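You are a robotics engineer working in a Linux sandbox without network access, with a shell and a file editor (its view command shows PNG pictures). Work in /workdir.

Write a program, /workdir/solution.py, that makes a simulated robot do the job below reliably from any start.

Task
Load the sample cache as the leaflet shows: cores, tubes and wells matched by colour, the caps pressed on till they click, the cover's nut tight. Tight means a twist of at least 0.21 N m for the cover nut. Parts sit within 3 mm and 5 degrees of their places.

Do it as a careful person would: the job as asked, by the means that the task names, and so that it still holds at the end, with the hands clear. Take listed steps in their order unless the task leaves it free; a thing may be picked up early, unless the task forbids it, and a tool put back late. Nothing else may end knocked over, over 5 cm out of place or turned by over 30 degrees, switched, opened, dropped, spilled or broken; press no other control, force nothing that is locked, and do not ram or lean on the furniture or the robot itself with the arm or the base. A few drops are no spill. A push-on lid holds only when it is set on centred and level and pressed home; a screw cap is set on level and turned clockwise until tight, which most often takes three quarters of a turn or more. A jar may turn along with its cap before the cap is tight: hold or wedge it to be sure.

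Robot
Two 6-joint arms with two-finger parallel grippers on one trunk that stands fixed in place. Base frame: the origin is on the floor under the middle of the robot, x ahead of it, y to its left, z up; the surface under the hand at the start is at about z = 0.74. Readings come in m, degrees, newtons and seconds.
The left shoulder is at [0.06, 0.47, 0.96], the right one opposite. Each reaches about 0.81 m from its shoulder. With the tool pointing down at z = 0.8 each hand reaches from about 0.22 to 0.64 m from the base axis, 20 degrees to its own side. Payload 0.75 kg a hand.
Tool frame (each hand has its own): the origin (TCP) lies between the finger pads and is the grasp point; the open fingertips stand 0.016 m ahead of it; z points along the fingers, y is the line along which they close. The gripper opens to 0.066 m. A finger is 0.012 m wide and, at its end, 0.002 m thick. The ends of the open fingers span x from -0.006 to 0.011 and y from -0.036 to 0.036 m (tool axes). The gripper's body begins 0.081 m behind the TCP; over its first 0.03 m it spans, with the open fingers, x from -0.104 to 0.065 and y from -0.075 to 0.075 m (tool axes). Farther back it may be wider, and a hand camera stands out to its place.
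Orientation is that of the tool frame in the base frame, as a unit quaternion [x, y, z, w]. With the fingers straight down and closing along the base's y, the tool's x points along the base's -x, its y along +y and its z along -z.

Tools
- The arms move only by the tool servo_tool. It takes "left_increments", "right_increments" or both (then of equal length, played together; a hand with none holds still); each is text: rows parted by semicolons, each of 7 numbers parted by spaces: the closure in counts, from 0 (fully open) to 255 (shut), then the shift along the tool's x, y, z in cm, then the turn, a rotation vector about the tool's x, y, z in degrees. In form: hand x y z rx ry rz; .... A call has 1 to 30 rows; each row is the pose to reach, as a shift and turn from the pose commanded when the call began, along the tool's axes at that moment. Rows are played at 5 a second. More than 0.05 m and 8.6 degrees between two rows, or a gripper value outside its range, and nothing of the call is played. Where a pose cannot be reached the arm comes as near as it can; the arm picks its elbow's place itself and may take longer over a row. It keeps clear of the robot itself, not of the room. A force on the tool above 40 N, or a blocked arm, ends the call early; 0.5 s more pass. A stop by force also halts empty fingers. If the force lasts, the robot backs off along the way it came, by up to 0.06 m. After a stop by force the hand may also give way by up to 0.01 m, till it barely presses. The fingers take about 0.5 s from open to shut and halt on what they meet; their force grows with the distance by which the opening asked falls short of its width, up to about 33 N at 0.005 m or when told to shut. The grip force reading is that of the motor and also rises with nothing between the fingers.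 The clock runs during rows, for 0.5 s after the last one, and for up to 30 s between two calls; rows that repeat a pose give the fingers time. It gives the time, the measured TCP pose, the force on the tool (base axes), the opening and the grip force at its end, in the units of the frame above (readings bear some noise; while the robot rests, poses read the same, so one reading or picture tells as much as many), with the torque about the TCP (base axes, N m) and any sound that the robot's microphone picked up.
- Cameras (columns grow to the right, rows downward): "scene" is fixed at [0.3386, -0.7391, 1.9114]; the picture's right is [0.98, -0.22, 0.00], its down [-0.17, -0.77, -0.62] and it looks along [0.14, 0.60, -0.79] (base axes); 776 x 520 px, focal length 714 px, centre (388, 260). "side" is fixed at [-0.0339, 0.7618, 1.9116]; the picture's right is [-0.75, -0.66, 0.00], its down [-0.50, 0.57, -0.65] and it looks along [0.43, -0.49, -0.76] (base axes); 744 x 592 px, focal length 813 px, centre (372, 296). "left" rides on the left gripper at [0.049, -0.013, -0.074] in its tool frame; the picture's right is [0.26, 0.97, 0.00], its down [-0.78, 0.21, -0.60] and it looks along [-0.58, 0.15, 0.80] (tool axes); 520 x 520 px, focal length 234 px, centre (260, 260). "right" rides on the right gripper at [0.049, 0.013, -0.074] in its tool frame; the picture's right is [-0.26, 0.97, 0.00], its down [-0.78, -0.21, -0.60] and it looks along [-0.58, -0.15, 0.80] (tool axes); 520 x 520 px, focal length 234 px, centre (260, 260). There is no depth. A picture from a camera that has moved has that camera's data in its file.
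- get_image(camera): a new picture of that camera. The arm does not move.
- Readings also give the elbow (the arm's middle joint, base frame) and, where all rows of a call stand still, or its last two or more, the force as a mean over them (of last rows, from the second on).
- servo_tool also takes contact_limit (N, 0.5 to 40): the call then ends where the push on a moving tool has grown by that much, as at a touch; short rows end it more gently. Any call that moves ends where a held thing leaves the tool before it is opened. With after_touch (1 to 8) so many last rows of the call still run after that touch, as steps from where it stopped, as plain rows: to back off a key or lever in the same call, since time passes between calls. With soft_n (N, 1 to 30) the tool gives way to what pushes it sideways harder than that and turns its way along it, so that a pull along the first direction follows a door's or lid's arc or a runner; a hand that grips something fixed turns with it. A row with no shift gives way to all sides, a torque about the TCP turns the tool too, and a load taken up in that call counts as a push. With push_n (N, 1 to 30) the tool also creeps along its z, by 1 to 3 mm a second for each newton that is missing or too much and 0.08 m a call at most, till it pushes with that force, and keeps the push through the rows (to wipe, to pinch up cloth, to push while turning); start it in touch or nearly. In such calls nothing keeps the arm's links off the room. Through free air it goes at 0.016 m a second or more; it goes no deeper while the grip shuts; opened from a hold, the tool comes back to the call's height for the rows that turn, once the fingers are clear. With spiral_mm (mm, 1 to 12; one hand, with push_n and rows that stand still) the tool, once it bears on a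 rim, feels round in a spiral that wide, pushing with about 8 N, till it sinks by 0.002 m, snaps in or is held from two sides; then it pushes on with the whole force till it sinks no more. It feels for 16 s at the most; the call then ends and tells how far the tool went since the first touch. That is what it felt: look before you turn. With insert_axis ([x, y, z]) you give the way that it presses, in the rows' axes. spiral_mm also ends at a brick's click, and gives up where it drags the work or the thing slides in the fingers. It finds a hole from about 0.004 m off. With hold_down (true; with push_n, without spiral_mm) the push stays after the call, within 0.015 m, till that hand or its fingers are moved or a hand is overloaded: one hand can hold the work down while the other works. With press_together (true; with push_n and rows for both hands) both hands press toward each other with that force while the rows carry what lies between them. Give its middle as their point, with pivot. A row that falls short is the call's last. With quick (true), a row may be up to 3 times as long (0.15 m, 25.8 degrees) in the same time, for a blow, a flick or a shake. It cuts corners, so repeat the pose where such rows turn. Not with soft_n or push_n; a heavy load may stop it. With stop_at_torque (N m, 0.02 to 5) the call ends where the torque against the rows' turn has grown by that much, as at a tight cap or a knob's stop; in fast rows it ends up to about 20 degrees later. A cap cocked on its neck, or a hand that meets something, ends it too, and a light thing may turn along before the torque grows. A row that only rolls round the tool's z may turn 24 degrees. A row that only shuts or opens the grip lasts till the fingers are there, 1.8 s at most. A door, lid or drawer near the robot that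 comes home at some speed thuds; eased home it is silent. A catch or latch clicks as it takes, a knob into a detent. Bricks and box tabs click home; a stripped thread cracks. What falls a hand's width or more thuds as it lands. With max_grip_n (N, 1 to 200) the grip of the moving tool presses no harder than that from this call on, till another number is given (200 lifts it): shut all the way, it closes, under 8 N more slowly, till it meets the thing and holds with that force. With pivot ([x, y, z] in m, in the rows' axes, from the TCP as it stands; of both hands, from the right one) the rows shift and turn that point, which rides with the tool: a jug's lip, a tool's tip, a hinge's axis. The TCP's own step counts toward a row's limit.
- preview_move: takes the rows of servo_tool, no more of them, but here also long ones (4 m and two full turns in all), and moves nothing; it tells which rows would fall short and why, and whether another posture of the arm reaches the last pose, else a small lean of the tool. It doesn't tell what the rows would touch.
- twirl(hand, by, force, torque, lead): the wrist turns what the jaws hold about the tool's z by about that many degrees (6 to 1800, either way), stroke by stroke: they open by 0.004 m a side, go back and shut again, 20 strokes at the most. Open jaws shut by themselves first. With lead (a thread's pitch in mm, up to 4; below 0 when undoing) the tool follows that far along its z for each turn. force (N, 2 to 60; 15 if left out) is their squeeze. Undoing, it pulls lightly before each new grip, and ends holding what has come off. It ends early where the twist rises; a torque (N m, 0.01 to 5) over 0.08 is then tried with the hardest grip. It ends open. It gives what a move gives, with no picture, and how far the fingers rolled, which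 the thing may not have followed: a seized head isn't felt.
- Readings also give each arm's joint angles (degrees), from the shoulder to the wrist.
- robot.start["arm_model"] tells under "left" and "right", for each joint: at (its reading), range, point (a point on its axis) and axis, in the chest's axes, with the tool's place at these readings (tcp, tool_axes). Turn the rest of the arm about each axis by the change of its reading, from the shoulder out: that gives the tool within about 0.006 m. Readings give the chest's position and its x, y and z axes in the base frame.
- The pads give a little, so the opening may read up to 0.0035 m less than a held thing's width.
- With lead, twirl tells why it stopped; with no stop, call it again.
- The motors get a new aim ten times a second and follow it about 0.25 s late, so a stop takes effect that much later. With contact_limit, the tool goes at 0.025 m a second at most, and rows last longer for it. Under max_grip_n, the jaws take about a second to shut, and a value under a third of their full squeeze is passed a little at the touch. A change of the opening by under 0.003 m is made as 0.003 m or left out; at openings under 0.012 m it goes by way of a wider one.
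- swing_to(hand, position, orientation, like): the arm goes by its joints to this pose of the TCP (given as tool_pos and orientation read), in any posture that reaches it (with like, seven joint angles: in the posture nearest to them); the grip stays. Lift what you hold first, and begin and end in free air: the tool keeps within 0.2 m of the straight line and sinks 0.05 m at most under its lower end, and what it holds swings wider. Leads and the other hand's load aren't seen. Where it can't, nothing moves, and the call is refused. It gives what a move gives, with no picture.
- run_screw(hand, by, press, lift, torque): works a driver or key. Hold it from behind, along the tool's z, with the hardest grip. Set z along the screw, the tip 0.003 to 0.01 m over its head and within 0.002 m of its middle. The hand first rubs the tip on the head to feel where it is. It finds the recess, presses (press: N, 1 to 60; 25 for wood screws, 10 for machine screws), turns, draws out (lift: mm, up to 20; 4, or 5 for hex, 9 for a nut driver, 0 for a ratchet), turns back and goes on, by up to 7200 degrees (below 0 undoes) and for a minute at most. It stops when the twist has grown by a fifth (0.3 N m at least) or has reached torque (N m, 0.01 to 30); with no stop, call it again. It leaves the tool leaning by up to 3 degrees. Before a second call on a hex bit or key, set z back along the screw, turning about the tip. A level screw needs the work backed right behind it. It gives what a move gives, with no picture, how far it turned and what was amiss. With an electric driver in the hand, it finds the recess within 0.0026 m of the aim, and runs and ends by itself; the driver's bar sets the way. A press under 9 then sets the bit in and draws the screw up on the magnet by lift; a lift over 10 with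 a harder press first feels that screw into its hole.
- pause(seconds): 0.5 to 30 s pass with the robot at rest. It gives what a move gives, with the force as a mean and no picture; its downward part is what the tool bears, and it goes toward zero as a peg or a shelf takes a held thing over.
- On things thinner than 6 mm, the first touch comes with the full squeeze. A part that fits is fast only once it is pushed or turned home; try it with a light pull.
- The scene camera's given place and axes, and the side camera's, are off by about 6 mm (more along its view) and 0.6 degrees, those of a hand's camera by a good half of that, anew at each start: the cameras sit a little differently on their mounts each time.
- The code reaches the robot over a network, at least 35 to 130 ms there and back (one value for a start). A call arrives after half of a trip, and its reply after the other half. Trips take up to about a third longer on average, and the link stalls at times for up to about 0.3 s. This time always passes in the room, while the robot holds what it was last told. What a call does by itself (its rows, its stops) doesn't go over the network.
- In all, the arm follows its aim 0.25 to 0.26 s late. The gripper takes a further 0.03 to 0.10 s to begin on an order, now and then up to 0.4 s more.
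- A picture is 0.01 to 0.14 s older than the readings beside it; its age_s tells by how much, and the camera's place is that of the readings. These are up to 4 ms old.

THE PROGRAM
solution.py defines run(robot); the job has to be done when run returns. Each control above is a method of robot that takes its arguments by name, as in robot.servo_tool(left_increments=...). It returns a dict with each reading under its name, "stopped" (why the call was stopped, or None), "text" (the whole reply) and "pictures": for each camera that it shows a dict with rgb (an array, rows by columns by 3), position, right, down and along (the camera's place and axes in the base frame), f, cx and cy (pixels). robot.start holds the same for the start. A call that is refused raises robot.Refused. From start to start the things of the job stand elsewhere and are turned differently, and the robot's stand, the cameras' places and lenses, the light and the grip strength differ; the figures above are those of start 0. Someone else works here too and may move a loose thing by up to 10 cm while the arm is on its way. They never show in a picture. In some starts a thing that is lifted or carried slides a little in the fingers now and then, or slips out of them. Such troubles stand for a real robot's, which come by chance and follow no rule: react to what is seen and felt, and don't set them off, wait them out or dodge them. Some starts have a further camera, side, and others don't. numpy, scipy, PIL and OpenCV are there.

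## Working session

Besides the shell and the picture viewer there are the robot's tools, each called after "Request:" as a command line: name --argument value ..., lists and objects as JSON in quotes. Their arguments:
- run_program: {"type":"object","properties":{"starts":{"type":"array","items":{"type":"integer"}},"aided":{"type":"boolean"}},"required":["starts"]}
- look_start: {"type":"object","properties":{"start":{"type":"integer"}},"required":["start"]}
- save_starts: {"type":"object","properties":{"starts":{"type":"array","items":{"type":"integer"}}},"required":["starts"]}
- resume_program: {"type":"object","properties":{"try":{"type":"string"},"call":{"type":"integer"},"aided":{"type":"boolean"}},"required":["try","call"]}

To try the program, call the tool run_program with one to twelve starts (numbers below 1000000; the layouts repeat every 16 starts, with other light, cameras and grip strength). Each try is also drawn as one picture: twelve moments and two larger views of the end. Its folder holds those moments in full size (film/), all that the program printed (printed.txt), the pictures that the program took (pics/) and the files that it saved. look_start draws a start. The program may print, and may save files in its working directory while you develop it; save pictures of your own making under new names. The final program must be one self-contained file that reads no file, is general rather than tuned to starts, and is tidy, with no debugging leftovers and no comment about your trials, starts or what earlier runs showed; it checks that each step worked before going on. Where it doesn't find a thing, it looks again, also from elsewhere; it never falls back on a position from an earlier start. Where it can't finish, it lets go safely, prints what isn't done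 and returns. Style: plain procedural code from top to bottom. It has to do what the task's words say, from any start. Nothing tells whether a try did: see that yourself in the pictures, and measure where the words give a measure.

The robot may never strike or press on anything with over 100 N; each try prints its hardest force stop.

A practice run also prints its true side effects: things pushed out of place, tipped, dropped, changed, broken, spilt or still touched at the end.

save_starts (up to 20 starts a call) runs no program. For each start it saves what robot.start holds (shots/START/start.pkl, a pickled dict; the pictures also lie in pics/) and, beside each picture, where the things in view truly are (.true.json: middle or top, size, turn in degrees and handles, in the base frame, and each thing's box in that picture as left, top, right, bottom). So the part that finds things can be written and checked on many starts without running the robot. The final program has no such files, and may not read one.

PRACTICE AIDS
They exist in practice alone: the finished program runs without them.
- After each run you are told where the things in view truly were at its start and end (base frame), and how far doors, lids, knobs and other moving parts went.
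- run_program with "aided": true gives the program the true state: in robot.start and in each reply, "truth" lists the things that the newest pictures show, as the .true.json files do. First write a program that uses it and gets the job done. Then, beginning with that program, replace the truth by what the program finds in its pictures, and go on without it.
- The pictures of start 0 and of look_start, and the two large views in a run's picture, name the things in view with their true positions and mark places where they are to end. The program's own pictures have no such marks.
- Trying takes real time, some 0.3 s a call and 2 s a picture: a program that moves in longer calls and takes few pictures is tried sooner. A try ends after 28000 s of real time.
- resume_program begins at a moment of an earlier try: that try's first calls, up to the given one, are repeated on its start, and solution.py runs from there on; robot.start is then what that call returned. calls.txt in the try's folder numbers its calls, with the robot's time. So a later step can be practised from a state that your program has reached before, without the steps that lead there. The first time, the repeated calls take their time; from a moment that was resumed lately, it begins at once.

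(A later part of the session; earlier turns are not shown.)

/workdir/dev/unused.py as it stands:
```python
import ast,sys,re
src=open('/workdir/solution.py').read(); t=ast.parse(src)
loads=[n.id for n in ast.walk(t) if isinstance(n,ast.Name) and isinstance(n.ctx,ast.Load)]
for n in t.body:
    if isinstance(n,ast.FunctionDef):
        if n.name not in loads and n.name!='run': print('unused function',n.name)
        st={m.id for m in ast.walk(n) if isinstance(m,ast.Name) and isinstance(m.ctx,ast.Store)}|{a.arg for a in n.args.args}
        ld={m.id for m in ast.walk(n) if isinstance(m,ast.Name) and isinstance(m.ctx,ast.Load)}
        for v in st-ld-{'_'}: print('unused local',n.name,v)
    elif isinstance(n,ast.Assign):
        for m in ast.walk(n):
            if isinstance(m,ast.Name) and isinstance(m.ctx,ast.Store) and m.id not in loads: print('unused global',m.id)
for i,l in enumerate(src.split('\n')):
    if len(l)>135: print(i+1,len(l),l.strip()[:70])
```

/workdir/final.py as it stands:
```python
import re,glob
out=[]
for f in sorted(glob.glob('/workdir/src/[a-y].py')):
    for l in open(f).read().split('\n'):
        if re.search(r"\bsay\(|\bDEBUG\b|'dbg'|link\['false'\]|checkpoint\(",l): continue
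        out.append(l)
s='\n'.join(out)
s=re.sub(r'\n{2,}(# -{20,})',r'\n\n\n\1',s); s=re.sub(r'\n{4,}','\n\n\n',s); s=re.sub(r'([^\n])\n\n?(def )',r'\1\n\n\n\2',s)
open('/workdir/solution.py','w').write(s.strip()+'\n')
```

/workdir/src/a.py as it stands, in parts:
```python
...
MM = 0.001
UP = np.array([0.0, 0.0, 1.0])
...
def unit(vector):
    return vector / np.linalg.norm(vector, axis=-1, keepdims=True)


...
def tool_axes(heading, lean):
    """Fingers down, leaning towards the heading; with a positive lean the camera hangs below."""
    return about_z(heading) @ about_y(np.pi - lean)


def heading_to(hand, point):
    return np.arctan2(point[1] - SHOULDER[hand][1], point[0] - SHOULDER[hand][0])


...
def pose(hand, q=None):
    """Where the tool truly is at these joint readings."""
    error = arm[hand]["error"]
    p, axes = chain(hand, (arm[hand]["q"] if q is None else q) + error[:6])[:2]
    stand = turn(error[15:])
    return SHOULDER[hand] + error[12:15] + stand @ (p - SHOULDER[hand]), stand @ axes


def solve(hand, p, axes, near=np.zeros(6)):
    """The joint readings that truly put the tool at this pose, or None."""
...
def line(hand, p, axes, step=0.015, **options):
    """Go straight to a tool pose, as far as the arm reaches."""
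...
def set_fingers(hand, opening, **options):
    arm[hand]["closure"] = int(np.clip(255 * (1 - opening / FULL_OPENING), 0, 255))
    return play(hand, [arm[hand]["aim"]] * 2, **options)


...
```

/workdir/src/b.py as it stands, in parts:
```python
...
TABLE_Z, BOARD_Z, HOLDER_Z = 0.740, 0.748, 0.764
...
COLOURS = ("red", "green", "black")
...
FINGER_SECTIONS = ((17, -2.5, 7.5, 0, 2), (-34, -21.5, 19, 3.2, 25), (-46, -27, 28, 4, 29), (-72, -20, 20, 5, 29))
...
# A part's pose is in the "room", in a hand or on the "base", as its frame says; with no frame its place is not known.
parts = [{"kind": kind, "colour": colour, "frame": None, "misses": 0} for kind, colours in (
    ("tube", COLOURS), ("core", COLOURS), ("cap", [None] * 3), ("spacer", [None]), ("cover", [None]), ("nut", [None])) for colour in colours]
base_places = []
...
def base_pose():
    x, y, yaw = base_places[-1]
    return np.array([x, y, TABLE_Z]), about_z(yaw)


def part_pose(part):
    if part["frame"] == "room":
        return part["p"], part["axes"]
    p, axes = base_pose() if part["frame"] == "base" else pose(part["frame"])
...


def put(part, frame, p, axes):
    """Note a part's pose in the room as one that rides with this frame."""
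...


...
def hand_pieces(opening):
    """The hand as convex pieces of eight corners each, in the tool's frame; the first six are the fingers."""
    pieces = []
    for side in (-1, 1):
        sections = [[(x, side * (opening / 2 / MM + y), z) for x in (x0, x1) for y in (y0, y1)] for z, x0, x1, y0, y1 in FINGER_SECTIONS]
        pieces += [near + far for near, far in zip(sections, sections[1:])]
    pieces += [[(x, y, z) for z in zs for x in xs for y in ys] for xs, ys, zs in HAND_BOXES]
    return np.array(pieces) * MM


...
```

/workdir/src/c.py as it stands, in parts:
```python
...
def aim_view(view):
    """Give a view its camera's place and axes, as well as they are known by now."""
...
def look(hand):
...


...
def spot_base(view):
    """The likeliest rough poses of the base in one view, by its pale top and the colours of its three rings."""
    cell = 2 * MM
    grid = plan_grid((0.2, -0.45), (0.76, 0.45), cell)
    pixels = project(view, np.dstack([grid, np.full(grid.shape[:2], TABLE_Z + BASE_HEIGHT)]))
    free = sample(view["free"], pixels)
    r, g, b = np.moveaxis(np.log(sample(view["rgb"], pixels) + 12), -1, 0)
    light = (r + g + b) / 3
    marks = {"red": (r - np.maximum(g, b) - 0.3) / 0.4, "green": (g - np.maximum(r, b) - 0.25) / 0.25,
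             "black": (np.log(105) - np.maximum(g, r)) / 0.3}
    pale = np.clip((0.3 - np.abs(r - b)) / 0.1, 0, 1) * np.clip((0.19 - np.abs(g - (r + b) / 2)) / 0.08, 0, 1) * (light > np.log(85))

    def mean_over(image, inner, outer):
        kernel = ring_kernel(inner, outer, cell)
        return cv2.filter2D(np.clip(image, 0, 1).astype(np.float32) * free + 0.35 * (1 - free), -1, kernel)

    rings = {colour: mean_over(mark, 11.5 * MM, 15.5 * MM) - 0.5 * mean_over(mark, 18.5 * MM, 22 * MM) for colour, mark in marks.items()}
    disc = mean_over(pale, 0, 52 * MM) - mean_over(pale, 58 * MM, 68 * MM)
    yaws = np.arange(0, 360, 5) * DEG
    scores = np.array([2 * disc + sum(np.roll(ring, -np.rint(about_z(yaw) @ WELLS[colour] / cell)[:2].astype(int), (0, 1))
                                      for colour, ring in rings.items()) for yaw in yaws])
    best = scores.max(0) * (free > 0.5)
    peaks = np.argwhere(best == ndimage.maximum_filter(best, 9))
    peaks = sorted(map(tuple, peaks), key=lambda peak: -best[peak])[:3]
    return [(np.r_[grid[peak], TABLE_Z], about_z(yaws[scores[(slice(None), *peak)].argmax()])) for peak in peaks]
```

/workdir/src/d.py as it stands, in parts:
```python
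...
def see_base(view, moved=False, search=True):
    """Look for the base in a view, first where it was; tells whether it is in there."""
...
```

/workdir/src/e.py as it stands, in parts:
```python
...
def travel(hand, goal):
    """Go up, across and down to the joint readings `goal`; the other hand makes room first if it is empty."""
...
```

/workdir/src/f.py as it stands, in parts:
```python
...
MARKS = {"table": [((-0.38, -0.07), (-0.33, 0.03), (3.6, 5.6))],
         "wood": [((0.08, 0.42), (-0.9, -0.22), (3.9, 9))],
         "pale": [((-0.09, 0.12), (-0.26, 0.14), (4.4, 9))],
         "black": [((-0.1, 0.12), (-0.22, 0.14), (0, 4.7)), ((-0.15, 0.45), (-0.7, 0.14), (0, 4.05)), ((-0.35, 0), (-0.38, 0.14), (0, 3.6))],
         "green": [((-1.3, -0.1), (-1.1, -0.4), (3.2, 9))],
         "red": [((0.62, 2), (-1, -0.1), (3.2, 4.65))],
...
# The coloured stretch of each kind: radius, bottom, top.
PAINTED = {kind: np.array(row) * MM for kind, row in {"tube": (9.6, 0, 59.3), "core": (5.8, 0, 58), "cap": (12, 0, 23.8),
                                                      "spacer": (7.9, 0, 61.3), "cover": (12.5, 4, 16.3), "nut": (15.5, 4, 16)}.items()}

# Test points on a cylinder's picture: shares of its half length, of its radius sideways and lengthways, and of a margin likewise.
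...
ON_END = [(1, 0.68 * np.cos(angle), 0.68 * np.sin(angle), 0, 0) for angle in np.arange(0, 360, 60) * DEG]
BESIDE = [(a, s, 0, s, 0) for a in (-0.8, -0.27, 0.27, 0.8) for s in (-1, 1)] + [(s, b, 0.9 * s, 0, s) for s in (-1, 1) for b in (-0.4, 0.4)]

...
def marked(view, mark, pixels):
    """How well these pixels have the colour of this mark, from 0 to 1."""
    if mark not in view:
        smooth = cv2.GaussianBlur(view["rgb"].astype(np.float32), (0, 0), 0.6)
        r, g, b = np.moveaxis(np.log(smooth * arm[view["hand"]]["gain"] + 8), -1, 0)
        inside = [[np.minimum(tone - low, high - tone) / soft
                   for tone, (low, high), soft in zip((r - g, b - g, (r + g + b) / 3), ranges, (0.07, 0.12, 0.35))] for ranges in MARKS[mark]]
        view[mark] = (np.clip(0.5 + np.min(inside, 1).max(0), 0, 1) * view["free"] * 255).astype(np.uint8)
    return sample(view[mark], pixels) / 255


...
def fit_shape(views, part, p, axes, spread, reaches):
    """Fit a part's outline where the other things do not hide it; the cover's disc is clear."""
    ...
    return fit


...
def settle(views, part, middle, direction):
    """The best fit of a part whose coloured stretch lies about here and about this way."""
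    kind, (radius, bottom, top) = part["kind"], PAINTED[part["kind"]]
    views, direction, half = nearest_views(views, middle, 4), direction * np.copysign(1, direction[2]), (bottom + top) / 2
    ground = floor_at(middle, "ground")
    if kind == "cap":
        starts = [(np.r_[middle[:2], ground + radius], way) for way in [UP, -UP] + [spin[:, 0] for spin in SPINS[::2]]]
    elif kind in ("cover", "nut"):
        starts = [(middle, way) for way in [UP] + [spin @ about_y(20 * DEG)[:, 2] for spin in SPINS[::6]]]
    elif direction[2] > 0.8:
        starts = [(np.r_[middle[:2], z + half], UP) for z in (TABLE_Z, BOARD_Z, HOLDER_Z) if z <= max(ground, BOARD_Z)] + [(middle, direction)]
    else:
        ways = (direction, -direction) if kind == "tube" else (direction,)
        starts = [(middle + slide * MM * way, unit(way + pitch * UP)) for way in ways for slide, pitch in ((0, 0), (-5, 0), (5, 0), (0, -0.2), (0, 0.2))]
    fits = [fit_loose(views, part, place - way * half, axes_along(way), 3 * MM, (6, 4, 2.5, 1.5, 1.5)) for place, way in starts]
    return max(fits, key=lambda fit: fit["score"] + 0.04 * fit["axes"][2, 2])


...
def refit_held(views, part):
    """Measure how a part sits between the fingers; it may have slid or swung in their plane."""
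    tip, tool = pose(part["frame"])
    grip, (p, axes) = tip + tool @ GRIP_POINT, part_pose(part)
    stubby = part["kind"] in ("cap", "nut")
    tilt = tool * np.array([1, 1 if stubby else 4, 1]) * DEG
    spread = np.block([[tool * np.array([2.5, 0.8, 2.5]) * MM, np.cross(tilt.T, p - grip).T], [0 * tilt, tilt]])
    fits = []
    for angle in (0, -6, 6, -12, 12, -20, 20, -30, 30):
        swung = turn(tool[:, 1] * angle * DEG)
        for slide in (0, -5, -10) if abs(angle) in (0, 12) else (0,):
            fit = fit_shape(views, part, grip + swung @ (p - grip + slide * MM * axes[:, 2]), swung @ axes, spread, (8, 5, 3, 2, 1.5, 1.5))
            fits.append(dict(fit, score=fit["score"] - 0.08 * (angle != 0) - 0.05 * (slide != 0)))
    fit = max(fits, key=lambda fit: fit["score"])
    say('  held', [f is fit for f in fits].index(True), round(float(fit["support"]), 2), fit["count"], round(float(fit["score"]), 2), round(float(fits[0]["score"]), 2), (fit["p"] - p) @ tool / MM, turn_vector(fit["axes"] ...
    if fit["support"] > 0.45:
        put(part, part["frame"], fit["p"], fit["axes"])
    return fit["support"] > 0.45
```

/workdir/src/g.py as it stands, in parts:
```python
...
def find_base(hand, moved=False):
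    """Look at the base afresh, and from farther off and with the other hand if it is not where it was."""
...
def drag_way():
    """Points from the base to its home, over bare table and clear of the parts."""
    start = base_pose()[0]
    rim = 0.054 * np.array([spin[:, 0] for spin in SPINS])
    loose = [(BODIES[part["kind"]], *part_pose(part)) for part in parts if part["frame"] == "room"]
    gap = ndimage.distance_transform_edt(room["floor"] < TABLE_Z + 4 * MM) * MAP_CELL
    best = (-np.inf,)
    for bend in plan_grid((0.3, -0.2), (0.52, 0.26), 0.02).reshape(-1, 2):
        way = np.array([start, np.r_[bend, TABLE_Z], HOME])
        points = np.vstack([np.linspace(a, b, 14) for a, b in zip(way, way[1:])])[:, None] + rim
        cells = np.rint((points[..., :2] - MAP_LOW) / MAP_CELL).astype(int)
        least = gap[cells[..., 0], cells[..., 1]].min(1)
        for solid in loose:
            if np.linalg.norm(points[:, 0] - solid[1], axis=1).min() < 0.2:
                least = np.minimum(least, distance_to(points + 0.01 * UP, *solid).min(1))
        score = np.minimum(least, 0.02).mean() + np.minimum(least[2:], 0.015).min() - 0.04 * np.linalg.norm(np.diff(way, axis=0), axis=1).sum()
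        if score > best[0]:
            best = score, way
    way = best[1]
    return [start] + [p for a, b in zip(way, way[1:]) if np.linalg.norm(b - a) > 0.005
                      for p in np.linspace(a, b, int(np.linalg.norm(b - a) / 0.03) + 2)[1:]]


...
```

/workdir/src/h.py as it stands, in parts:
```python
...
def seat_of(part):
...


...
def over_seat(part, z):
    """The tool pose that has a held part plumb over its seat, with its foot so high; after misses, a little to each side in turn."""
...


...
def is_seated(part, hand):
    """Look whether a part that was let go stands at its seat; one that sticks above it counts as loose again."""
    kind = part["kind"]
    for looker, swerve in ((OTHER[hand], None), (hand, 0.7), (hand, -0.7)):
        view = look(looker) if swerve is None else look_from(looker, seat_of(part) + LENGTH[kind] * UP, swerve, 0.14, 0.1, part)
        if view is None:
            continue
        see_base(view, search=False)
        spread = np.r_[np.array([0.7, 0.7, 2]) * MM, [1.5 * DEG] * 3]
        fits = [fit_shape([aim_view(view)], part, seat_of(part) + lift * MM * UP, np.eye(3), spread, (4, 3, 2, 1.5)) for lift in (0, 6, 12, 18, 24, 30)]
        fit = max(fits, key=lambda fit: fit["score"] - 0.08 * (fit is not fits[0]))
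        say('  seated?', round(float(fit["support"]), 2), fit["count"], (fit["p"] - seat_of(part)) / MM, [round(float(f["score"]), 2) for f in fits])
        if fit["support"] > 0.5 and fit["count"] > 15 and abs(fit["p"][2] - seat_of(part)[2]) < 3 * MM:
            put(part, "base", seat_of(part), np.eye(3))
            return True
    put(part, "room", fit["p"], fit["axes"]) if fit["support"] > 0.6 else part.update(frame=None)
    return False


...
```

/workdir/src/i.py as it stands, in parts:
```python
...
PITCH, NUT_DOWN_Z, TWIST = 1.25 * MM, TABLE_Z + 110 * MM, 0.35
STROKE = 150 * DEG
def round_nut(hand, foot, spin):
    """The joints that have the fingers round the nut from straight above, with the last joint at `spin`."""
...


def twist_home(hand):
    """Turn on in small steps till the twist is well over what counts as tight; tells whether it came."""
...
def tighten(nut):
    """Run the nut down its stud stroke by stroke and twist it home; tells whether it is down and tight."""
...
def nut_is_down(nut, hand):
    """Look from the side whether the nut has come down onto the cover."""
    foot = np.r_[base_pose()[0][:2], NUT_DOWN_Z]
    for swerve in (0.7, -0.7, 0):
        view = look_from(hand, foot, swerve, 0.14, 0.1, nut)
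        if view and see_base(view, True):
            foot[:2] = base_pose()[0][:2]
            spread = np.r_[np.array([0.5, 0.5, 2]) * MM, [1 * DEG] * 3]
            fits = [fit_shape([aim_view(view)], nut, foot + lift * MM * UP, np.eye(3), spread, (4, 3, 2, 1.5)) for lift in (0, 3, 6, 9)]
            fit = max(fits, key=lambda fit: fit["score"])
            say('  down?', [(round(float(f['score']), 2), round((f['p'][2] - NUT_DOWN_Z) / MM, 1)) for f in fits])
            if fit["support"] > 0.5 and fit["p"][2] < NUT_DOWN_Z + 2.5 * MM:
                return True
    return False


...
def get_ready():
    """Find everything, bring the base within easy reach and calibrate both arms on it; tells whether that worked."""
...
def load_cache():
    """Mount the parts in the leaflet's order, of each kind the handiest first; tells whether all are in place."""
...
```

View /workdir/v/leaf.png

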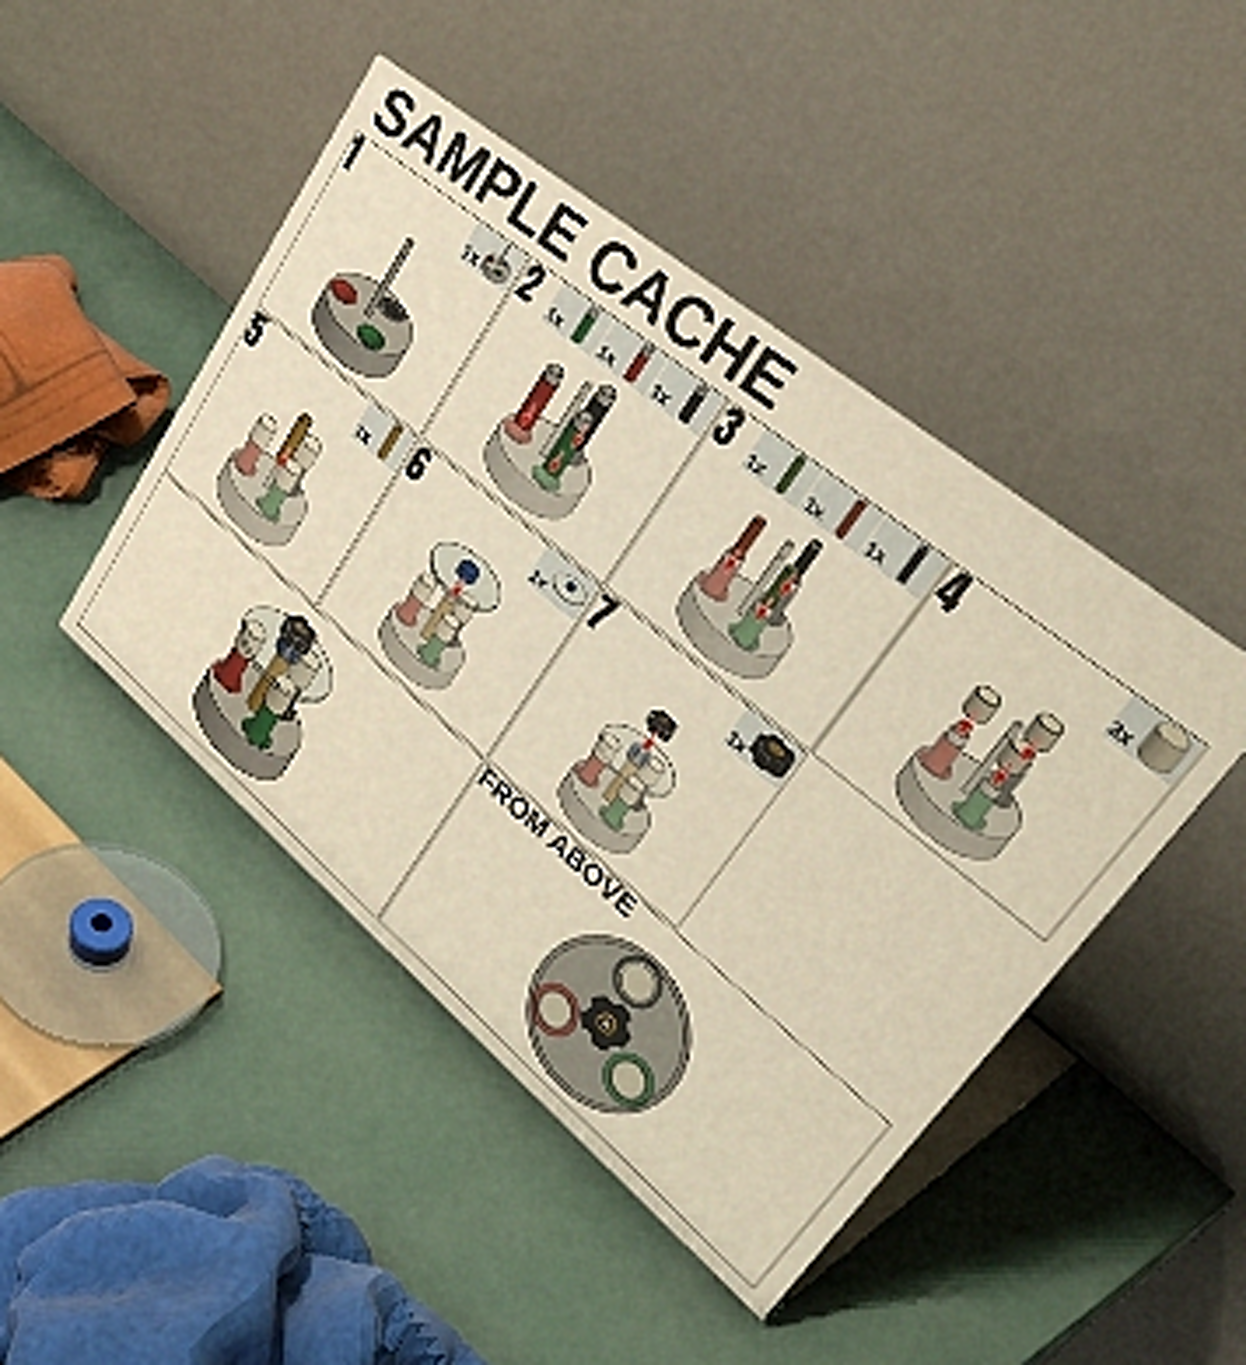

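View /workdir/start0/pics/000_scene.png

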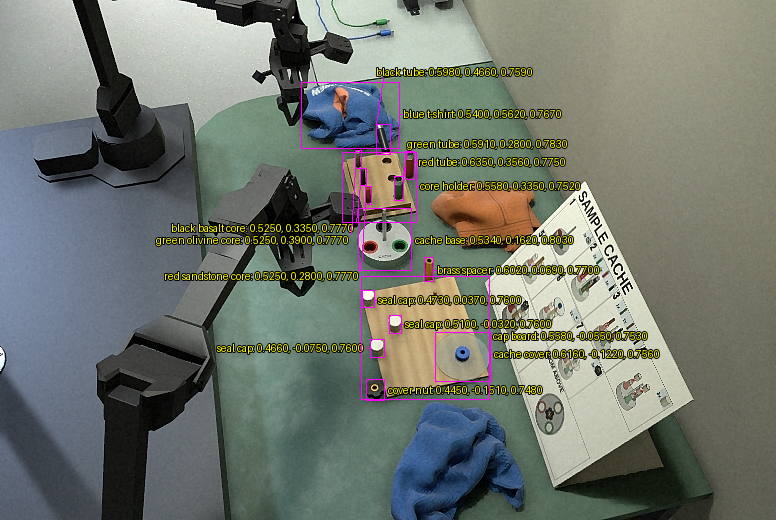

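```bash
cd /workdir && cp -r src dev/src_014 && cat src/i.py && python3 - <<'E'
import re
def sub(f,a,b):
    p='/workdir/src/'+f; s=open(p).read(); assert s.count(a)==1,(f,a,s.count(a)); open(p,'w').write(s.replace(a,b))
sub('b.py','''parts = [{"kind": kind, "colour": colour, "frame": None, "misses": 0} for kind, colours in (
    ("tube", COLOURS), ("core", COLOURS), ("cap", [None] * 3), ("spacer", [None]), ("cover", [None]), ("nut", [None])) for colour in colours]''',
'''KIT = {"tube": COLOURS, "core": COLOURS, "cap": [None] * 3, "spacer": [None], "cover": [None], "nut": [None]}
parts = [{"kind": kind, "colour": colour, "frame": None, "misses": 0} for kind, colours in KIT.items() for colour in colours]''')
sub('b.py','''        sections = [[(x, side * (opening / 2 / MM + y), z) for x in (x0, x1) for y in (y0, y1)] for z, x0, x1, y0, y1 in FINGER_SECTIONS]''',
'''        sections = [[(x, side * (opening / 2 / MM + y), z) for x in (x0, x1) for y in (y0, y1)]
                    for z, x0, x1, y0, y1 in FINGER_SECTIONS]''')
sub('c.py','''    rings = {colour: mean_over(mark, 11.5 * MM, 15.5 * MM) - 0.5 * mean_over(mark, 18.5 * MM, 22 * MM) for colour, mark in marks.items()}''',
'''    rings = {colour: mean_over(mark, 11.5 * MM, 15.5 * MM) - 0.5 * mean_over(mark, 18.5 * MM, 22 * MM)
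             for colour, mark in marks.items()}''')
sub('f.py','''((-0.15, 0.45), (-0.7, 0.14), (0, 4.05)), ((-0.35, 0), (-0.38, 0.14), (0, 3.6))],''','''((-0.15, 0.45), (-0.7, 0.14), (0, 4.05)),
                   ((-0.35, 0), (-0.38, 0.14), (0, 3.6))],''')
sub('f.py','''PAINTED = {kind: np.array(row) * MM for kind, row in {"tube": (9.6, 0, 59.3), "core": (5.8, 0, 58), "cap": (12, 0, 23.8),
                                                      "spacer": (7.9, 0, 61.3), "cover": (12.5, 4, 16.3), "nut": (15.5, 4, 16)}.items()}''',
'''PAINTED = {kind: np.array(row) * MM for kind, row in {
    "tube": (9.6, 0, 59.3), "core": (5.8, 0, 58), "cap": (12, 0, 23.8),
    "spacer": (7.9, 0, 61.3), "cover": (12.5, 4, 16.3), "nut": (15.5, 4, 16)}.items()}''')
sub('f.py','''BESIDE = [(a, s, 0, s, 0) for a in (-0.8, -0.27, 0.27, 0.8) for s in (-1, 1)] + [(s, b, 0.9 * s, 0, s) for s in (-1, 1) for b in (-0.4, 0.4)]''',
'''BESIDE = ([(a, s, 0, s, 0) for a in (-0.8, -0.27, 0.27, 0.8) for s in (-1, 1)]
          + [(s, b, 0.9 * s, 0, s) for s in (-1, 1) for b in (-0.4, 0.4)])''')
sub('f.py','''        inside = [[np.minimum(tone - low, high - tone) / soft
                   for tone, (low, high), soft in zip((r - g, b - g, (r + g + b) / 3), ranges, (0.07, 0.12, 0.35))] for ranges in MARKS[mark]]''',
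'''        tones, softness = (r - g, b - g, (r + g + b) / 3), (0.07, 0.12, 0.35)
        inside = [[np.minimum(tone - low, high - tone) / soft for tone, (low, high), soft in zip(tones, ranges, softness)]
                  for ranges in MARKS[mark]]''')
sub('f.py','''        starts = [(np.r_[middle[:2], z + half], UP) for z in (TABLE_Z, BOARD_Z, HOLDER_Z) if z <= max(ground, BOARD_Z)] + [(middle, direction)]''',
'''        levels = [z for z in (TABLE_Z, BOARD_Z, HOLDER_Z) if z <= max(ground, BOARD_Z)]
        starts = [(np.r_[middle[:2], z + half], UP) for z in levels] + [(middle, direction)]''')
sub('f.py','''        starts = [(middle + slide * MM * way, unit(way + pitch * UP)) for way in ways for slide, pitch in ((0, 0), (-5, 0), (5, 0), (0, -0.2), (0, 0.2))]''',
'''        starts = [(middle + slide * MM * way, unit(way + pitch * UP))
                  for way in ways for slide, pitch in ((0, 0), (-5, 0), (5, 0), (0, -0.2), (0, 0.2))]''')
sub('f.py','''            fit = fit_shape(views, part, grip + swung @ (p - grip + slide * MM * axes[:, 2]), swung @ axes, spread, (8, 5, 3, 2, 1.5, 1.5))''',
'''            foot = grip + swung @ (p - grip + slide * MM * axes[:, 2])
            fit = fit_shape(views, part, foot, swung @ axes, spread, (8, 5, 3, 2, 1.5, 1.5))''')
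sub('g.py','''        score = np.minimum(least, 0.02).mean() + np.minimum(least[2:], 0.015).min() - 0.04 * np.linalg.norm(np.diff(way, axis=0), axis=1).sum()''',
'''        length = np.linalg.norm(np.diff(way, axis=0), axis=1).sum()
        score = np.minimum(least, 0.02).mean() + np.minimum(least[2:], 0.015).min() - 0.04 * length''')
sub('h.py','''        fits = [fit_shape([aim_view(view)], part, seat_of(part) + lift * MM * UP, np.eye(3), spread, (4, 3, 2, 1.5)) for lift in (0, 6, 12, 18, 24, 30)]''',
'''        fits = [fit_shape([aim_view(view)], part, seat_of(part) + lift * MM * UP, np.eye(3), spread, (4, 3, 2, 1.5))
                for lift in range(0, 31, 6)]''')
sub('h.py','''    put(part, "room", fit["p"], fit["axes"]) if fit["support"] > 0.6 else part.update(frame=None)
''','''    if fit["support"] > 0.6:
        put(part, "room", fit["p"], fit["axes"])
    else:
        part["frame"] = None
''')
sub('i.py','''            fits = [fit_shape([aim_view(view)], nut, foot + lift * MM * UP, np.eye(3), spread, (4, 3, 2, 1.5)) for lift in (0, 3, 6, 9)]''',
'''            fits = [fit_shape([aim_view(view)], nut, foot + lift * MM * UP, np.eye(3), spread, (4, 3, 2, 1.5))
                    for lift in range(0, 10, 3)]''')
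E
sed -n 296,310p src/h.py
```

```text
# ---------------------------------------------------------------- the nut

PITCH, NUT_DOWN_Z, TWIST = 1.25 * MM, TABLE_Z + 110 * MM, 0.35
STROKE = 150 * DEG


def round_nut(hand, foot, spin):
    """The joints that have the fingers round the nut from straight above, with the last joint at `spin`."""
    p = np.r_[base_pose()[0][:2], foot + 20 * MM]
    return np.r_[solve(hand, p, tool_axes(heading_to(hand, p), 0))[:5], spin]


def twist_home(hand):
    """Turn on in small steps till the twist is well over what counts as tight; tells whether it came."""
    for _ in range(16):
        reply = roll(hand, 3 * DEG, 1 * DEG)
        say('   twist', round(arm[hand]['q'][5] / DEG, 1), reply[hand + '_moment'], reply[hand + '_wrist_force'], arm[hand]['opening'], tr(parts[-1]))
        if reply[hand + "_moment"][2] > TWIST:
            return True
    return False


def tighten(nut):
    """Run the nut down its stud stroke by stroke and twist it home; tells whether it is down and tight."""
    hand = nearer_hand(base_pose()[0])
    foot, resisted, tight = seat_of(nut)[2], False, False
    travel(hand, round_nut(hand, foot + 0.04, -STROKE))
    if not see_base(look(hand), True) and not find_base(hand, True):
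        return False
    set_fingers(hand, 0.043)
    travel(hand, round_nut(hand, foot + 0.03, -STROKE))
    for _ in range(16):
        close_in(hand, *pose(hand, round_nut(hand, foot, -STROKE)), 0.008)
        set_fingers(hand, 0)
        if not 0.024 < arm[hand]["opening"] < 0.036:
            break
        if resisted:
            tight = twist_home(hand)
        else:
            reply = roll(hand, 2 * STROKE, 12 * DEG, stop_at_torque=0.2)
        resisted = not resisted and bool(reply["stopped"])
        foot = max(foot - PITCH * (arm[hand]["q"][5] + STROKE) / (2 * np.pi), NUT_DOWN_Z)
        say('  stroke', round((arm[hand]['q'][5] + STROKE) / DEG), reply[hand + '_moment'], reply[hand + '_wrist_force'], arm[hand]['opening'], round(foot, 4), (pose(hand)[0] - pose(hand, round_nut(hand, foot, 0))[0]) / MM, tr(nut))
        set_fingers(hand, 0.043)
        if tight:
            break
        roll(hand, -STROKE - arm[hand]["aim"][5], 23 * DEG)
        if resisted:
            swing(hand, round_nut(hand, foot, -STROKE))
    set_fingers(hand, 0.043)
    rise(hand, 0.05)
    return tight and nut_is_down(nut, hand)


def nut_is_down(nut, hand):
    """Look from the side whether the nut has come down onto the cover."""
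    foot = np.r_[base_pose()[0][:2], NUT_DOWN_Z]
    for swerve in (0.7, -0.7, 0):
        view = look_from(hand, foot, swerve, 0.14, 0.1, nut)
        if view and see_base(view, True):
            foot[:2] = base_pose()[0][:2]
            spread = np.r_[np.array([0.5, 0.5, 2]) * MM, [1 * DEG] * 3]
            fits = [fit_shape([aim_view(view)], nut, foot + lift * MM * UP, np.eye(3), spread, (4, 3, 2, 1.5)) for lift in (0, 3, 6, 9)]
            fit = max(fits, key=lambda fit: fit["score"])
            say('  down?', [(round(float(f['score']), 2), round((f['p'][2] - NUT_DOWN_Z) / MM, 1)) for f in fits])
            if fit["support"] > 0.5 and fit["p"][2] < NUT_DOWN_Z + 2.5 * MM:
                return True
    return False


# ---------------------------------------------------------------- the job


def get_ready():
    """Find everything, bring the base within easy reach and calibrate both arms on it; tells whether that worked."""
    for hand in HANDS:
        park(hand)
    look_round()
    if not base_places or not base_at_home():
        return False
    for hand in HANDS:
        calibrate_arm(hand)
    look_round()
    return True


def load_cache():
    """Mount the parts in the leaflet's order, of each kind the handiest first; tells whether all are in place."""
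    for kind in SEATS:
        waiting = [part for part in parts if part["kind"] == kind and part["frame"] != "base"]
        while waiting:
            part = min(waiting, key=lambda part: np.linalg.norm(part["p"] - HOME) + 1 - upright(part) if part["frame"] else 9)
            if kind in ("tube", "core", "cap"):
                taken = [other["well"] for other in parts if other["kind"] == kind and other["frame"] == "base"]
                part["well"] = part["colour"] or next(colour for colour in COLOURS if colour not in taken)
            if not mount(part):
                return False
            waiting = [other for other in waiting if other is not part]
    return True


def run(robot):
    link["robot"] = robot
    note(robot.start)
    tight = get_ready() and load_cache() and tighten(parts[-1])
    for hand in HANDS:
        if load_of(hand):
            set_aside(load_of(hand))
        park(hand)
    missing = [" ".join(filter(None, (part["colour"], part["kind"]))) for part in parts if part["frame"] != "base"]
    if missing:
        print("Not done. Not in place: " + ", ".join(missing) + ".")
    elif not tight:
        print("Not done. The cover nut is not known to be tight.")
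    else:
        print("The cache is loaded and its nut is tight.")
    reply = line(hand, *over_seat(part, mouth - 7 * MM), step=0.004)
    say('   in', (part_pose(part)[0] - np.r_[seat_of(part)[:2], mouth - 7 * MM]) / MM, reply[hand + '_wrist_force'])
    if part_pose(part)[0][2] > mouth - 2.5 * MM:
        say('   BLOCKED')
        part["misses"] += 1
        rise(hand, 0.015, 0.005)
        return
    if kind == "cap":
        if not (clicked(reply) or press_cap(part)):
            rise(hand, 0.025, 0.004)
            return
    elif end < mouth - 8 * MM:
        reply = line(hand, *over_seat(part, end), step=0.008)
        say('   end', (part_pose(part)[0] - np.r_[seat_of(part)[:2], end]) / MM, reply[hand + '_wrist_force'])
    let_go(part, "base", 7 * MM)
```

```bash
cd /workdir && for r in runs/013_* runs/014_*; do echo $r; grep -h "stroke" $r/out.txt | sed 's/truth.*//' | awk '{print $2,$3,$4,$5,$6}' | tr '\n' '|' | sed 's/  */ /g' | cut -c1-330; echo; done 2>/dev/null | head -40; grep -h "twist" runs/014_start3/out.txt | cut -c1-200; ls runs/014_start3
```

```text
runs/013_start0
300 [-0.13, -0.14, 0.03] [-0.4,|299 [0.14, -0.07, 0.04] [-0.8,|300 [-0.25, -0.07, 0.0] [-2.4,|300 [0.13, -0.18, 0.04] [-0.7,|300 [0.06, -0.13, 0.02] [-1.6,|299 [0.12, -0.16, 0.04] [-2.1,|300 [-0.3, -0.1, 0.02] [-4.2,|92 [-0.25, 0.15, -0.26] [-0.8,|4 [-0.25, 0.15, -0.26] [-0.8,|

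runs/013_start1
299 [0.12, 0.02, 0.02] [1.2,|299 [0.24, -0.12, 0.02] [-0.5,|299 [0.12, -0.23, 0.03] [-0.2,|300 [0.24, -0.14, 0.04] [0.0,|299 [0.28, -0.2, 0.05] [0.0,|300 [0.14, 0.02, 0.02] [0.0,|300 [0.21, -0.1, 0.03] [2.5,|78 [-0.24, 0.17, -0.25] [1.2,|4 [-0.24, 0.17, -0.25] [1.2,|

runs/013_start2
299 [-0.18, -0.03, 0.05] [-2.5,|299 [-0.24, -0.08, 0.04] [-2.8,|299 [0.02, 0.05, 0.06] [2.0,|299 [-0.31, 0.0, 0.05] [-0.2,|299 [0.16, 0.23, 0.04] [1.8,|299 [0.09, 0.14, 0.04] [2.3,|300 [0.12, 0.11, 0.0] [3.9,|86 [0.06, 0.13, -0.26] [1.5,|4 [0.06, 0.13, -0.26] [1.5,|

runs/013_start4
300 [-0.2, -0.02, 0.03] [-2.5,|300 [-0.08, -0.08, 0.06] [0.0,|299 [0.17, 0.06, 0.06] [0.6,|299 [0.34, -0.05, 0.02] [-0.4,|300 [0.15, -0.03, 0.04] [0.8,|299 [-0.09, 0.02, 0.07] [-0.6,|300 [0.22, -0.16, 0.02] [-4.0,|105 [-0.51, 0.02, -0.24] [-2.0,|12 [-0.51, 0.02, -0.24] [-2.0,|

runs/014_start10
299 [-0.02, 0.12, 0.04] [3.5,|299 [-0.38, 0.08, 0.07] [-1.1,|299 [-0.1, 0.16, 0.03] [-0.1,|299 [-0.43, 0.06, 0.04] [-1.1,|299 [-0.34, 0.06, 0.05] [-0.6,|299 [-0.15, 0.22, 0.09] [0.6,|300 [0.27, 0.21, 0.08] [2.3,|91 [-0.37, -0.11, -0.21] [-1.7,|9 [-0.37, -0.11, -0.21] [-1.7,|

runs/014_start11
299 [0.07, -0.13, 0.02] [-0.1,|299 [0.21, -0.18, 0.06] [-0.2,|299 [0.22, -0.2, 0.05] [-0.6,|299 [0.21, -0.16, 0.03] [-1.9,|299 [0.18, -0.15, 0.01] [-1.1,|299 [0.25, -0.2, 0.05] [0.0,|299 [-0.06, -0.09, 0.04] [2.5,|84 [0.18, -0.07, -0.31] [-1.4,|3 [0.18, -0.07, -0.31] [-1.4,|

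runs/014_start12
300 [-0.06, 0.12, 0.07] [0.9,|299 [-0.1, 0.14, 0.05] [2.2,|299 [0.12, -0.23, 0.05] [0.3,|300 [0.11, -0.16, 0.04] [0.4,|300 [0.14, -0.38, 0.04] [-1.8,|300 [0.15, -0.14, 0.04] [-1.7,|300 [-0.12, 0.37, 0.06] [4.3,|138 [-0.19, 0.02, -0.29] [0.0,|3 [-0.19, 0.02, -0.29] [0.0,|

runs/014_start13
300 [0.2, 0.01, 0.02] [2.9,|300 [-0.1, 0.04, 0.01] [0.3,|300 [0.06, -0.03, 0.06] [-0.6,|300 [0.08, 0.1, 0.0] [-0.4,|299 [0.08, 0.11, 0.05] [0.1,|300 [-0.16, 0.01, 0.02] [-0.6,|299 [-0.11, 0.07, 0.04] [-0.7,|83 [0.03, 0.04, -0.27] [0.1,|3 [0.03, 0.04, -0.27] [0.1,|

runs/014_start14
299 [0.37, 0.02, 0.02] [1.8,|299 [0.22, 0.12, 0.03] [2.0,|300 [0.12, 0.12, 0.06] [1.3,|300 [0.18, -0.06, 0.02] [-2.1,|300 [0.41, 0.01, 0.07] [0.7,|300 [-0.18, -0.19, -0.02] [-1.8,|299 [0.18, -0.09, 0.04] [-0.9,|141 [0.02, 0.0, -0.22] [0.2,|9 [0.02, 0.0, -0.22] [0.2,|

runs/014_start15
299 [-0.25, -0.09, 0.01] [-1.9,|299 [-0.21, 0.11, 0.03] [0.8,|299 [-0.26, -0.1, 0.07] [-1.8,|299 [-0.18, -0.09, 0.03] [-2.0,|300 [-0.18, -0.1, 0.06] [-1.8,|299 [0.14, 0.2, 0.05] [1.0,|299 [0.09, -0.01, 0.06] [-3.5,|122 [0.01, 0.15, -0.25] [0.2,|9 [0.01, 0.15, -0.25] [0.2,|

runs/014_start3
299 [-0.02, -0.04, 0.09] [-0.2,|300 [-0.05, 0.27, 0.02] [2.4,|300 [-0.17, 0.35, 0.02] [0.5,|299 [-0.13, 0.16, 0.07] [0.4,|300 [0.03, 0.07, 0.02] [0.6,|299 [-0.22, 0.35, 0.08] [1.2,|300 [-0.09, 0.3, 0.05] [2.4,|141 [-0.19, 0.04, -0.29] [1.3,|3 [-0.19, 0.04, -0.29] [1.3,|

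runs/014_start5
300 [0.24, -0.06, 0.05] [-1.7,|300 [-0.07, 0.23, -0.01] [1.8,|299 [-0.14, 0.24, 0.04] [0.4,|300 [-0.21, 0.25, 0.04] [2.0,|299 [0.06, 0.03, 0.02] [-0.5,|299 [0.09, -0.19, 0.05] [-0.8,|299 [0.07, 0.18, 0.03] [-1.4,|146 [-0.18, -0.07, -0.29] [-0.9,|6 [-0.18, -0.07, -0.29] [-0.9,|

runs/014_start6
300 [0.18, -0.05, 0.01] [2.3,|300 [0.33, 0.08, 0.03] [1.5,|300 [0.31, 0.0, 0.05] [1.3,|300 [0.23, -0.14, 0.05] [0.7,|299 [0.21, -0.06, 0.02] [1.2,|300 [0.0, 0.01, 0.01] [0.8,|300 [-0.1, 0.03, 0.01] [0.8,|81 [0.03, 0.01, -0.29] [1.6,|12 [0.03, 0.01, -0.29] [1.6,|

runs/014_start7
   twist -149.2 [-0.13, 0.12, 0.33] [2.0, 2.4, 0.3] 0.0301 truth [ 0.   0.  -8.5] tilt 0 z [0.85, 0.866] base [0.311, 0.001] -112.0
   twist -146.9 [-0.27, 0.04, 0.4] [1.1, 1.1, 0.2] 0.0301 truth [ 0.   0.  -8.5] tilt 0 z [0.85, 0.866] base [0.311, 0.001] -112.0
calls.txt
ck
film
film.png
log.pkl
out.txt
pics
printed.txt
solution.py
```

```bash
cd /workdir && python3 - <<'E'
def sub(f,a,b):
    p='/workdir/src/'+f; s=open(p).read(); assert s.count(a)==1,(f,a,s.count(a)); open(p,'w').write(s.replace(a,b))
sub('h.py','''        reply = line(hand, *over_seat(part, end), step=0.008)
        say('   end', (part_pose(part)[0] - np.r_[seat_of(part)[:2], end]) / MM, reply[hand + '_wrist_force'])''',
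'''        line(hand, *over_seat(part, end), step=0.008)
        say('   end', (part_pose(part)[0] - np.r_[seat_of(part)[:2], end]) / MM)''')
sub('i.py','''    """The joints that have the fingers round the nut from straight above, with the last joint at `spin`."""
    p = np.r_[base_pose()[0][:2], foot + 20 * MM]
    return np.r_[solve(hand, p, tool_axes(heading_to(hand, p), 0))[:5], spin]
''','''    """The joints that have the fingers round the nut from straight above, with the last joint at `spin`; None if too far."""
    p = np.r_[base_pose()[0][:2], foot + 20 * MM]
    q = solve(hand, p, tool_axes(heading_to(hand, p), 0))
    return None if q is None else np.r_[q[:5], spin]


def hover_over_nut(hand, foot):
    """Bring the hand just over the nut, ready for a stroke, and look at the base from there; tells whether that worked."""
    for _ in range(3):
        q, was = round_nut(hand, foot + 0.03, -STROKE), base_pose()[0]
        if q is None:
            return False
        if travel(hand, q) and see_base(look(hand), True):
            if np.linalg.norm(base_pose()[0] - was) < 5 * MM:
                return True
        elif find_base(hand, True) and np.linalg.norm(base_pose()[0] - was) < 5 * MM:
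            return travel(hand, q)
    return False
''')
sub('i.py','''tells whether it came."""''','''gives that twist, or 0 if it does not come."""''')
sub('i.py','''        if reply[hand + "_moment"][2] > TWIST:
            return True
    return False
''','''        if reply[hand + "_moment"][2] > TWIST:
            return reply[hand + "_moment"][2]
    return 0
''')
sub('i.py','''twist it home; tells whether it is down and tight."""''','''twist it home; gives the twist, or 0 if it is not down and tight."""''')
sub('i.py','''    foot, resisted, tight = seat_of(nut)[2], False, False
    travel(hand, round_nut(hand, foot + 0.04, -STROKE))
    if not see_base(look(hand), True) and not find_base(hand, True):
        return False
    set_fingers(hand, 0.043)
    travel(hand, round_nut(hand, foot + 0.03, -STROKE))
''','''    foot, resisted, twist = seat_of(nut)[2], False, 0
    if not hover_over_nut(hand, foot):
        return 0
    set_fingers(hand, 0.043)
    line(hand, *pose(hand, round_nut(hand, foot + 0.02, -STROKE)))
''')
sub('i.py','            tight = twist_home(hand)','            twist = twist_home(hand)')
sub('i.py','''        if tight:
            break''','''        if twist:
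            break''')
sub('i.py','''    return tight and nut_is_down(nut, hand)''','''    return twist if twist and nut_is_down(nut, hand) else 0''')
sub('i.py','''    tight = get_ready() and load_cache() and tighten(parts[-1])
''','''    twist = 0
    try:
        if get_ready() and load_cache():
            twist = tighten(parts[-1])
    except robot.Refused as refusal:
        print("The robot refused a move: %s" % refusal)
''')
sub('i.py','''    elif not tight:''','''    elif not twist:''')
sub('i.py','''        print("The cache is loaded and its nut is tight.")''','''        print("The cache is loaded, the caps have clicked and the nut is twisted down with %.2f N m." % twist)''')
E
python3 final.py && python3 dev/unused.py; grep -h -A3 "== tighten" runs/014_start*/out.txt | cut -c1-150 | head -20
```

```text
== tighten call 617
    off [-0.02  0.42 -1.86]
    off [-0.32  0.91 -1.63]
    off [-0.62  0.62 -0.15]
--
== tighten call 609
    off [ 0.75 -0.02 -1.06]
    off [0.65 0.39 0.45]
  stroke 299 [0.07, -0.13, 0.02] [-0.1, -0.7, -2.0] 0.0314 0.8575 [-0.04  0.3   0.51] truth [ 0.   0.  -2.5] tilt 0 z [0.856, 0.872] base [0.299, 0.0]
--
== tighten call 635
    off [-0.63 -0.95  0.54]
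    off [-0.14  0.15  0.62]
  stroke 300 [-0.06, 0.12, 0.07] [0.9, 0.7, 0.2] 0.0307 0.8575 [-0.23 -0.15  1.07] truth [ 0.   0.  -1.5] tilt 0 z [0.857, 0.873] base [0.302, -0.002]
--
== tighten call 602
    off [ 0.71  0.01 -0.04]
  stroke 300 [0.2, 0.01, 0.02] [2.9, -4.1, 0.1] 0.0302 0.8575 [-0.19  0.   -0.21] truth [ 0.   0.  -2.5] tilt 0 z [0.856, 0.872] base [0.305, -0.001] 
    off [-0.2  0.5 -1. ]
--
```

```bash
cd /workdir && sed -i 's/q, was = round_nut(hand, foot + 0.03, -STROKE)/q, was = round_nut(hand, foot + 0.04, -STROKE)/; s/line(hand, \*pose(hand, round_nut(hand, foot + 0.02, -STROKE)))/line(hand, *pose(hand, round_nut(hand, foot + 0.03, -STROKE)))/' src/i.py && python3 final.py && python3 dev/unused.py && python3 -m py_compile solution.py && sed -n '/- the nut$/,/^def nut_is_down/p' solution.py
```

```text
# ---------------------------------------------------------------- the nut

PITCH, NUT_DOWN_Z, TWIST = 1.25 * MM, TABLE_Z + 110 * MM, 0.35
STROKE = 150 * DEG


def round_nut(hand, foot, spin):
    """The joints that have the fingers round the nut from straight above, with the last joint at `spin`; None if too far."""
    p = np.r_[base_pose()[0][:2], foot + 20 * MM]
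    q = solve(hand, p, tool_axes(heading_to(hand, p), 0))
    return None if q is None else np.r_[q[:5], spin]


def hover_over_nut(hand, foot):
    """Bring the hand just over the nut, ready for a stroke, and look at the base from there; tells whether that worked."""
    for _ in range(3):
        q, was = round_nut(hand, foot + 0.04, -STROKE), base_pose()[0]
        if q is None:
            return False
        if travel(hand, q) and see_base(look(hand), True):
            if np.linalg.norm(base_pose()[0] - was) < 5 * MM:
                return True
        elif find_base(hand, True) and np.linalg.norm(base_pose()[0] - was) < 5 * MM:
            return travel(hand, q)
    return False


def twist_home(hand):
    """Turn on in small steps till the twist is well over what counts as tight; gives that twist, or 0 if it does not come."""
    for _ in range(16):
        reply = roll(hand, 3 * DEG, 1 * DEG)
        if reply[hand + "_moment"][2] > TWIST:
            return reply[hand + "_moment"][2]
    return 0


def tighten(nut):
    """Run the nut down its stud stroke by stroke and twist it home; gives the twist, or 0 if it is not down and tight."""
    hand = nearer_hand(base_pose()[0])
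    foot, resisted, twist = seat_of(nut)[2], False, 0
    if not hover_over_nut(hand, foot):
        return 0
    set_fingers(hand, 0.043)
    line(hand, *pose(hand, round_nut(hand, foot + 0.03, -STROKE)))
    for _ in range(16):
        close_in(hand, *pose(hand, round_nut(hand, foot, -STROKE)), 0.008)
        set_fingers(hand, 0)
        if not 0.024 < arm[hand]["opening"] < 0.036:
            break
        if resisted:
            twist = twist_home(hand)
        else:
            reply = roll(hand, 2 * STROKE, 12 * DEG, stop_at_torque=0.2)
        resisted = not resisted and bool(reply["stopped"])
        foot = max(foot - PITCH * (arm[hand]["q"][5] + STROKE) / (2 * np.pi), NUT_DOWN_Z)
        set_fingers(hand, 0.043)
        if twist:
            break
        roll(hand, -STROKE - arm[hand]["aim"][5], 23 * DEG)
        if resisted:
            swing(hand, round_nut(hand, foot, -STROKE))
    set_fingers(hand, 0.043)
    rise(hand, 0.05)
    return twist if twist and nut_is_down(nut, hand) else 0


def nut_is_down(nut, hand):
```

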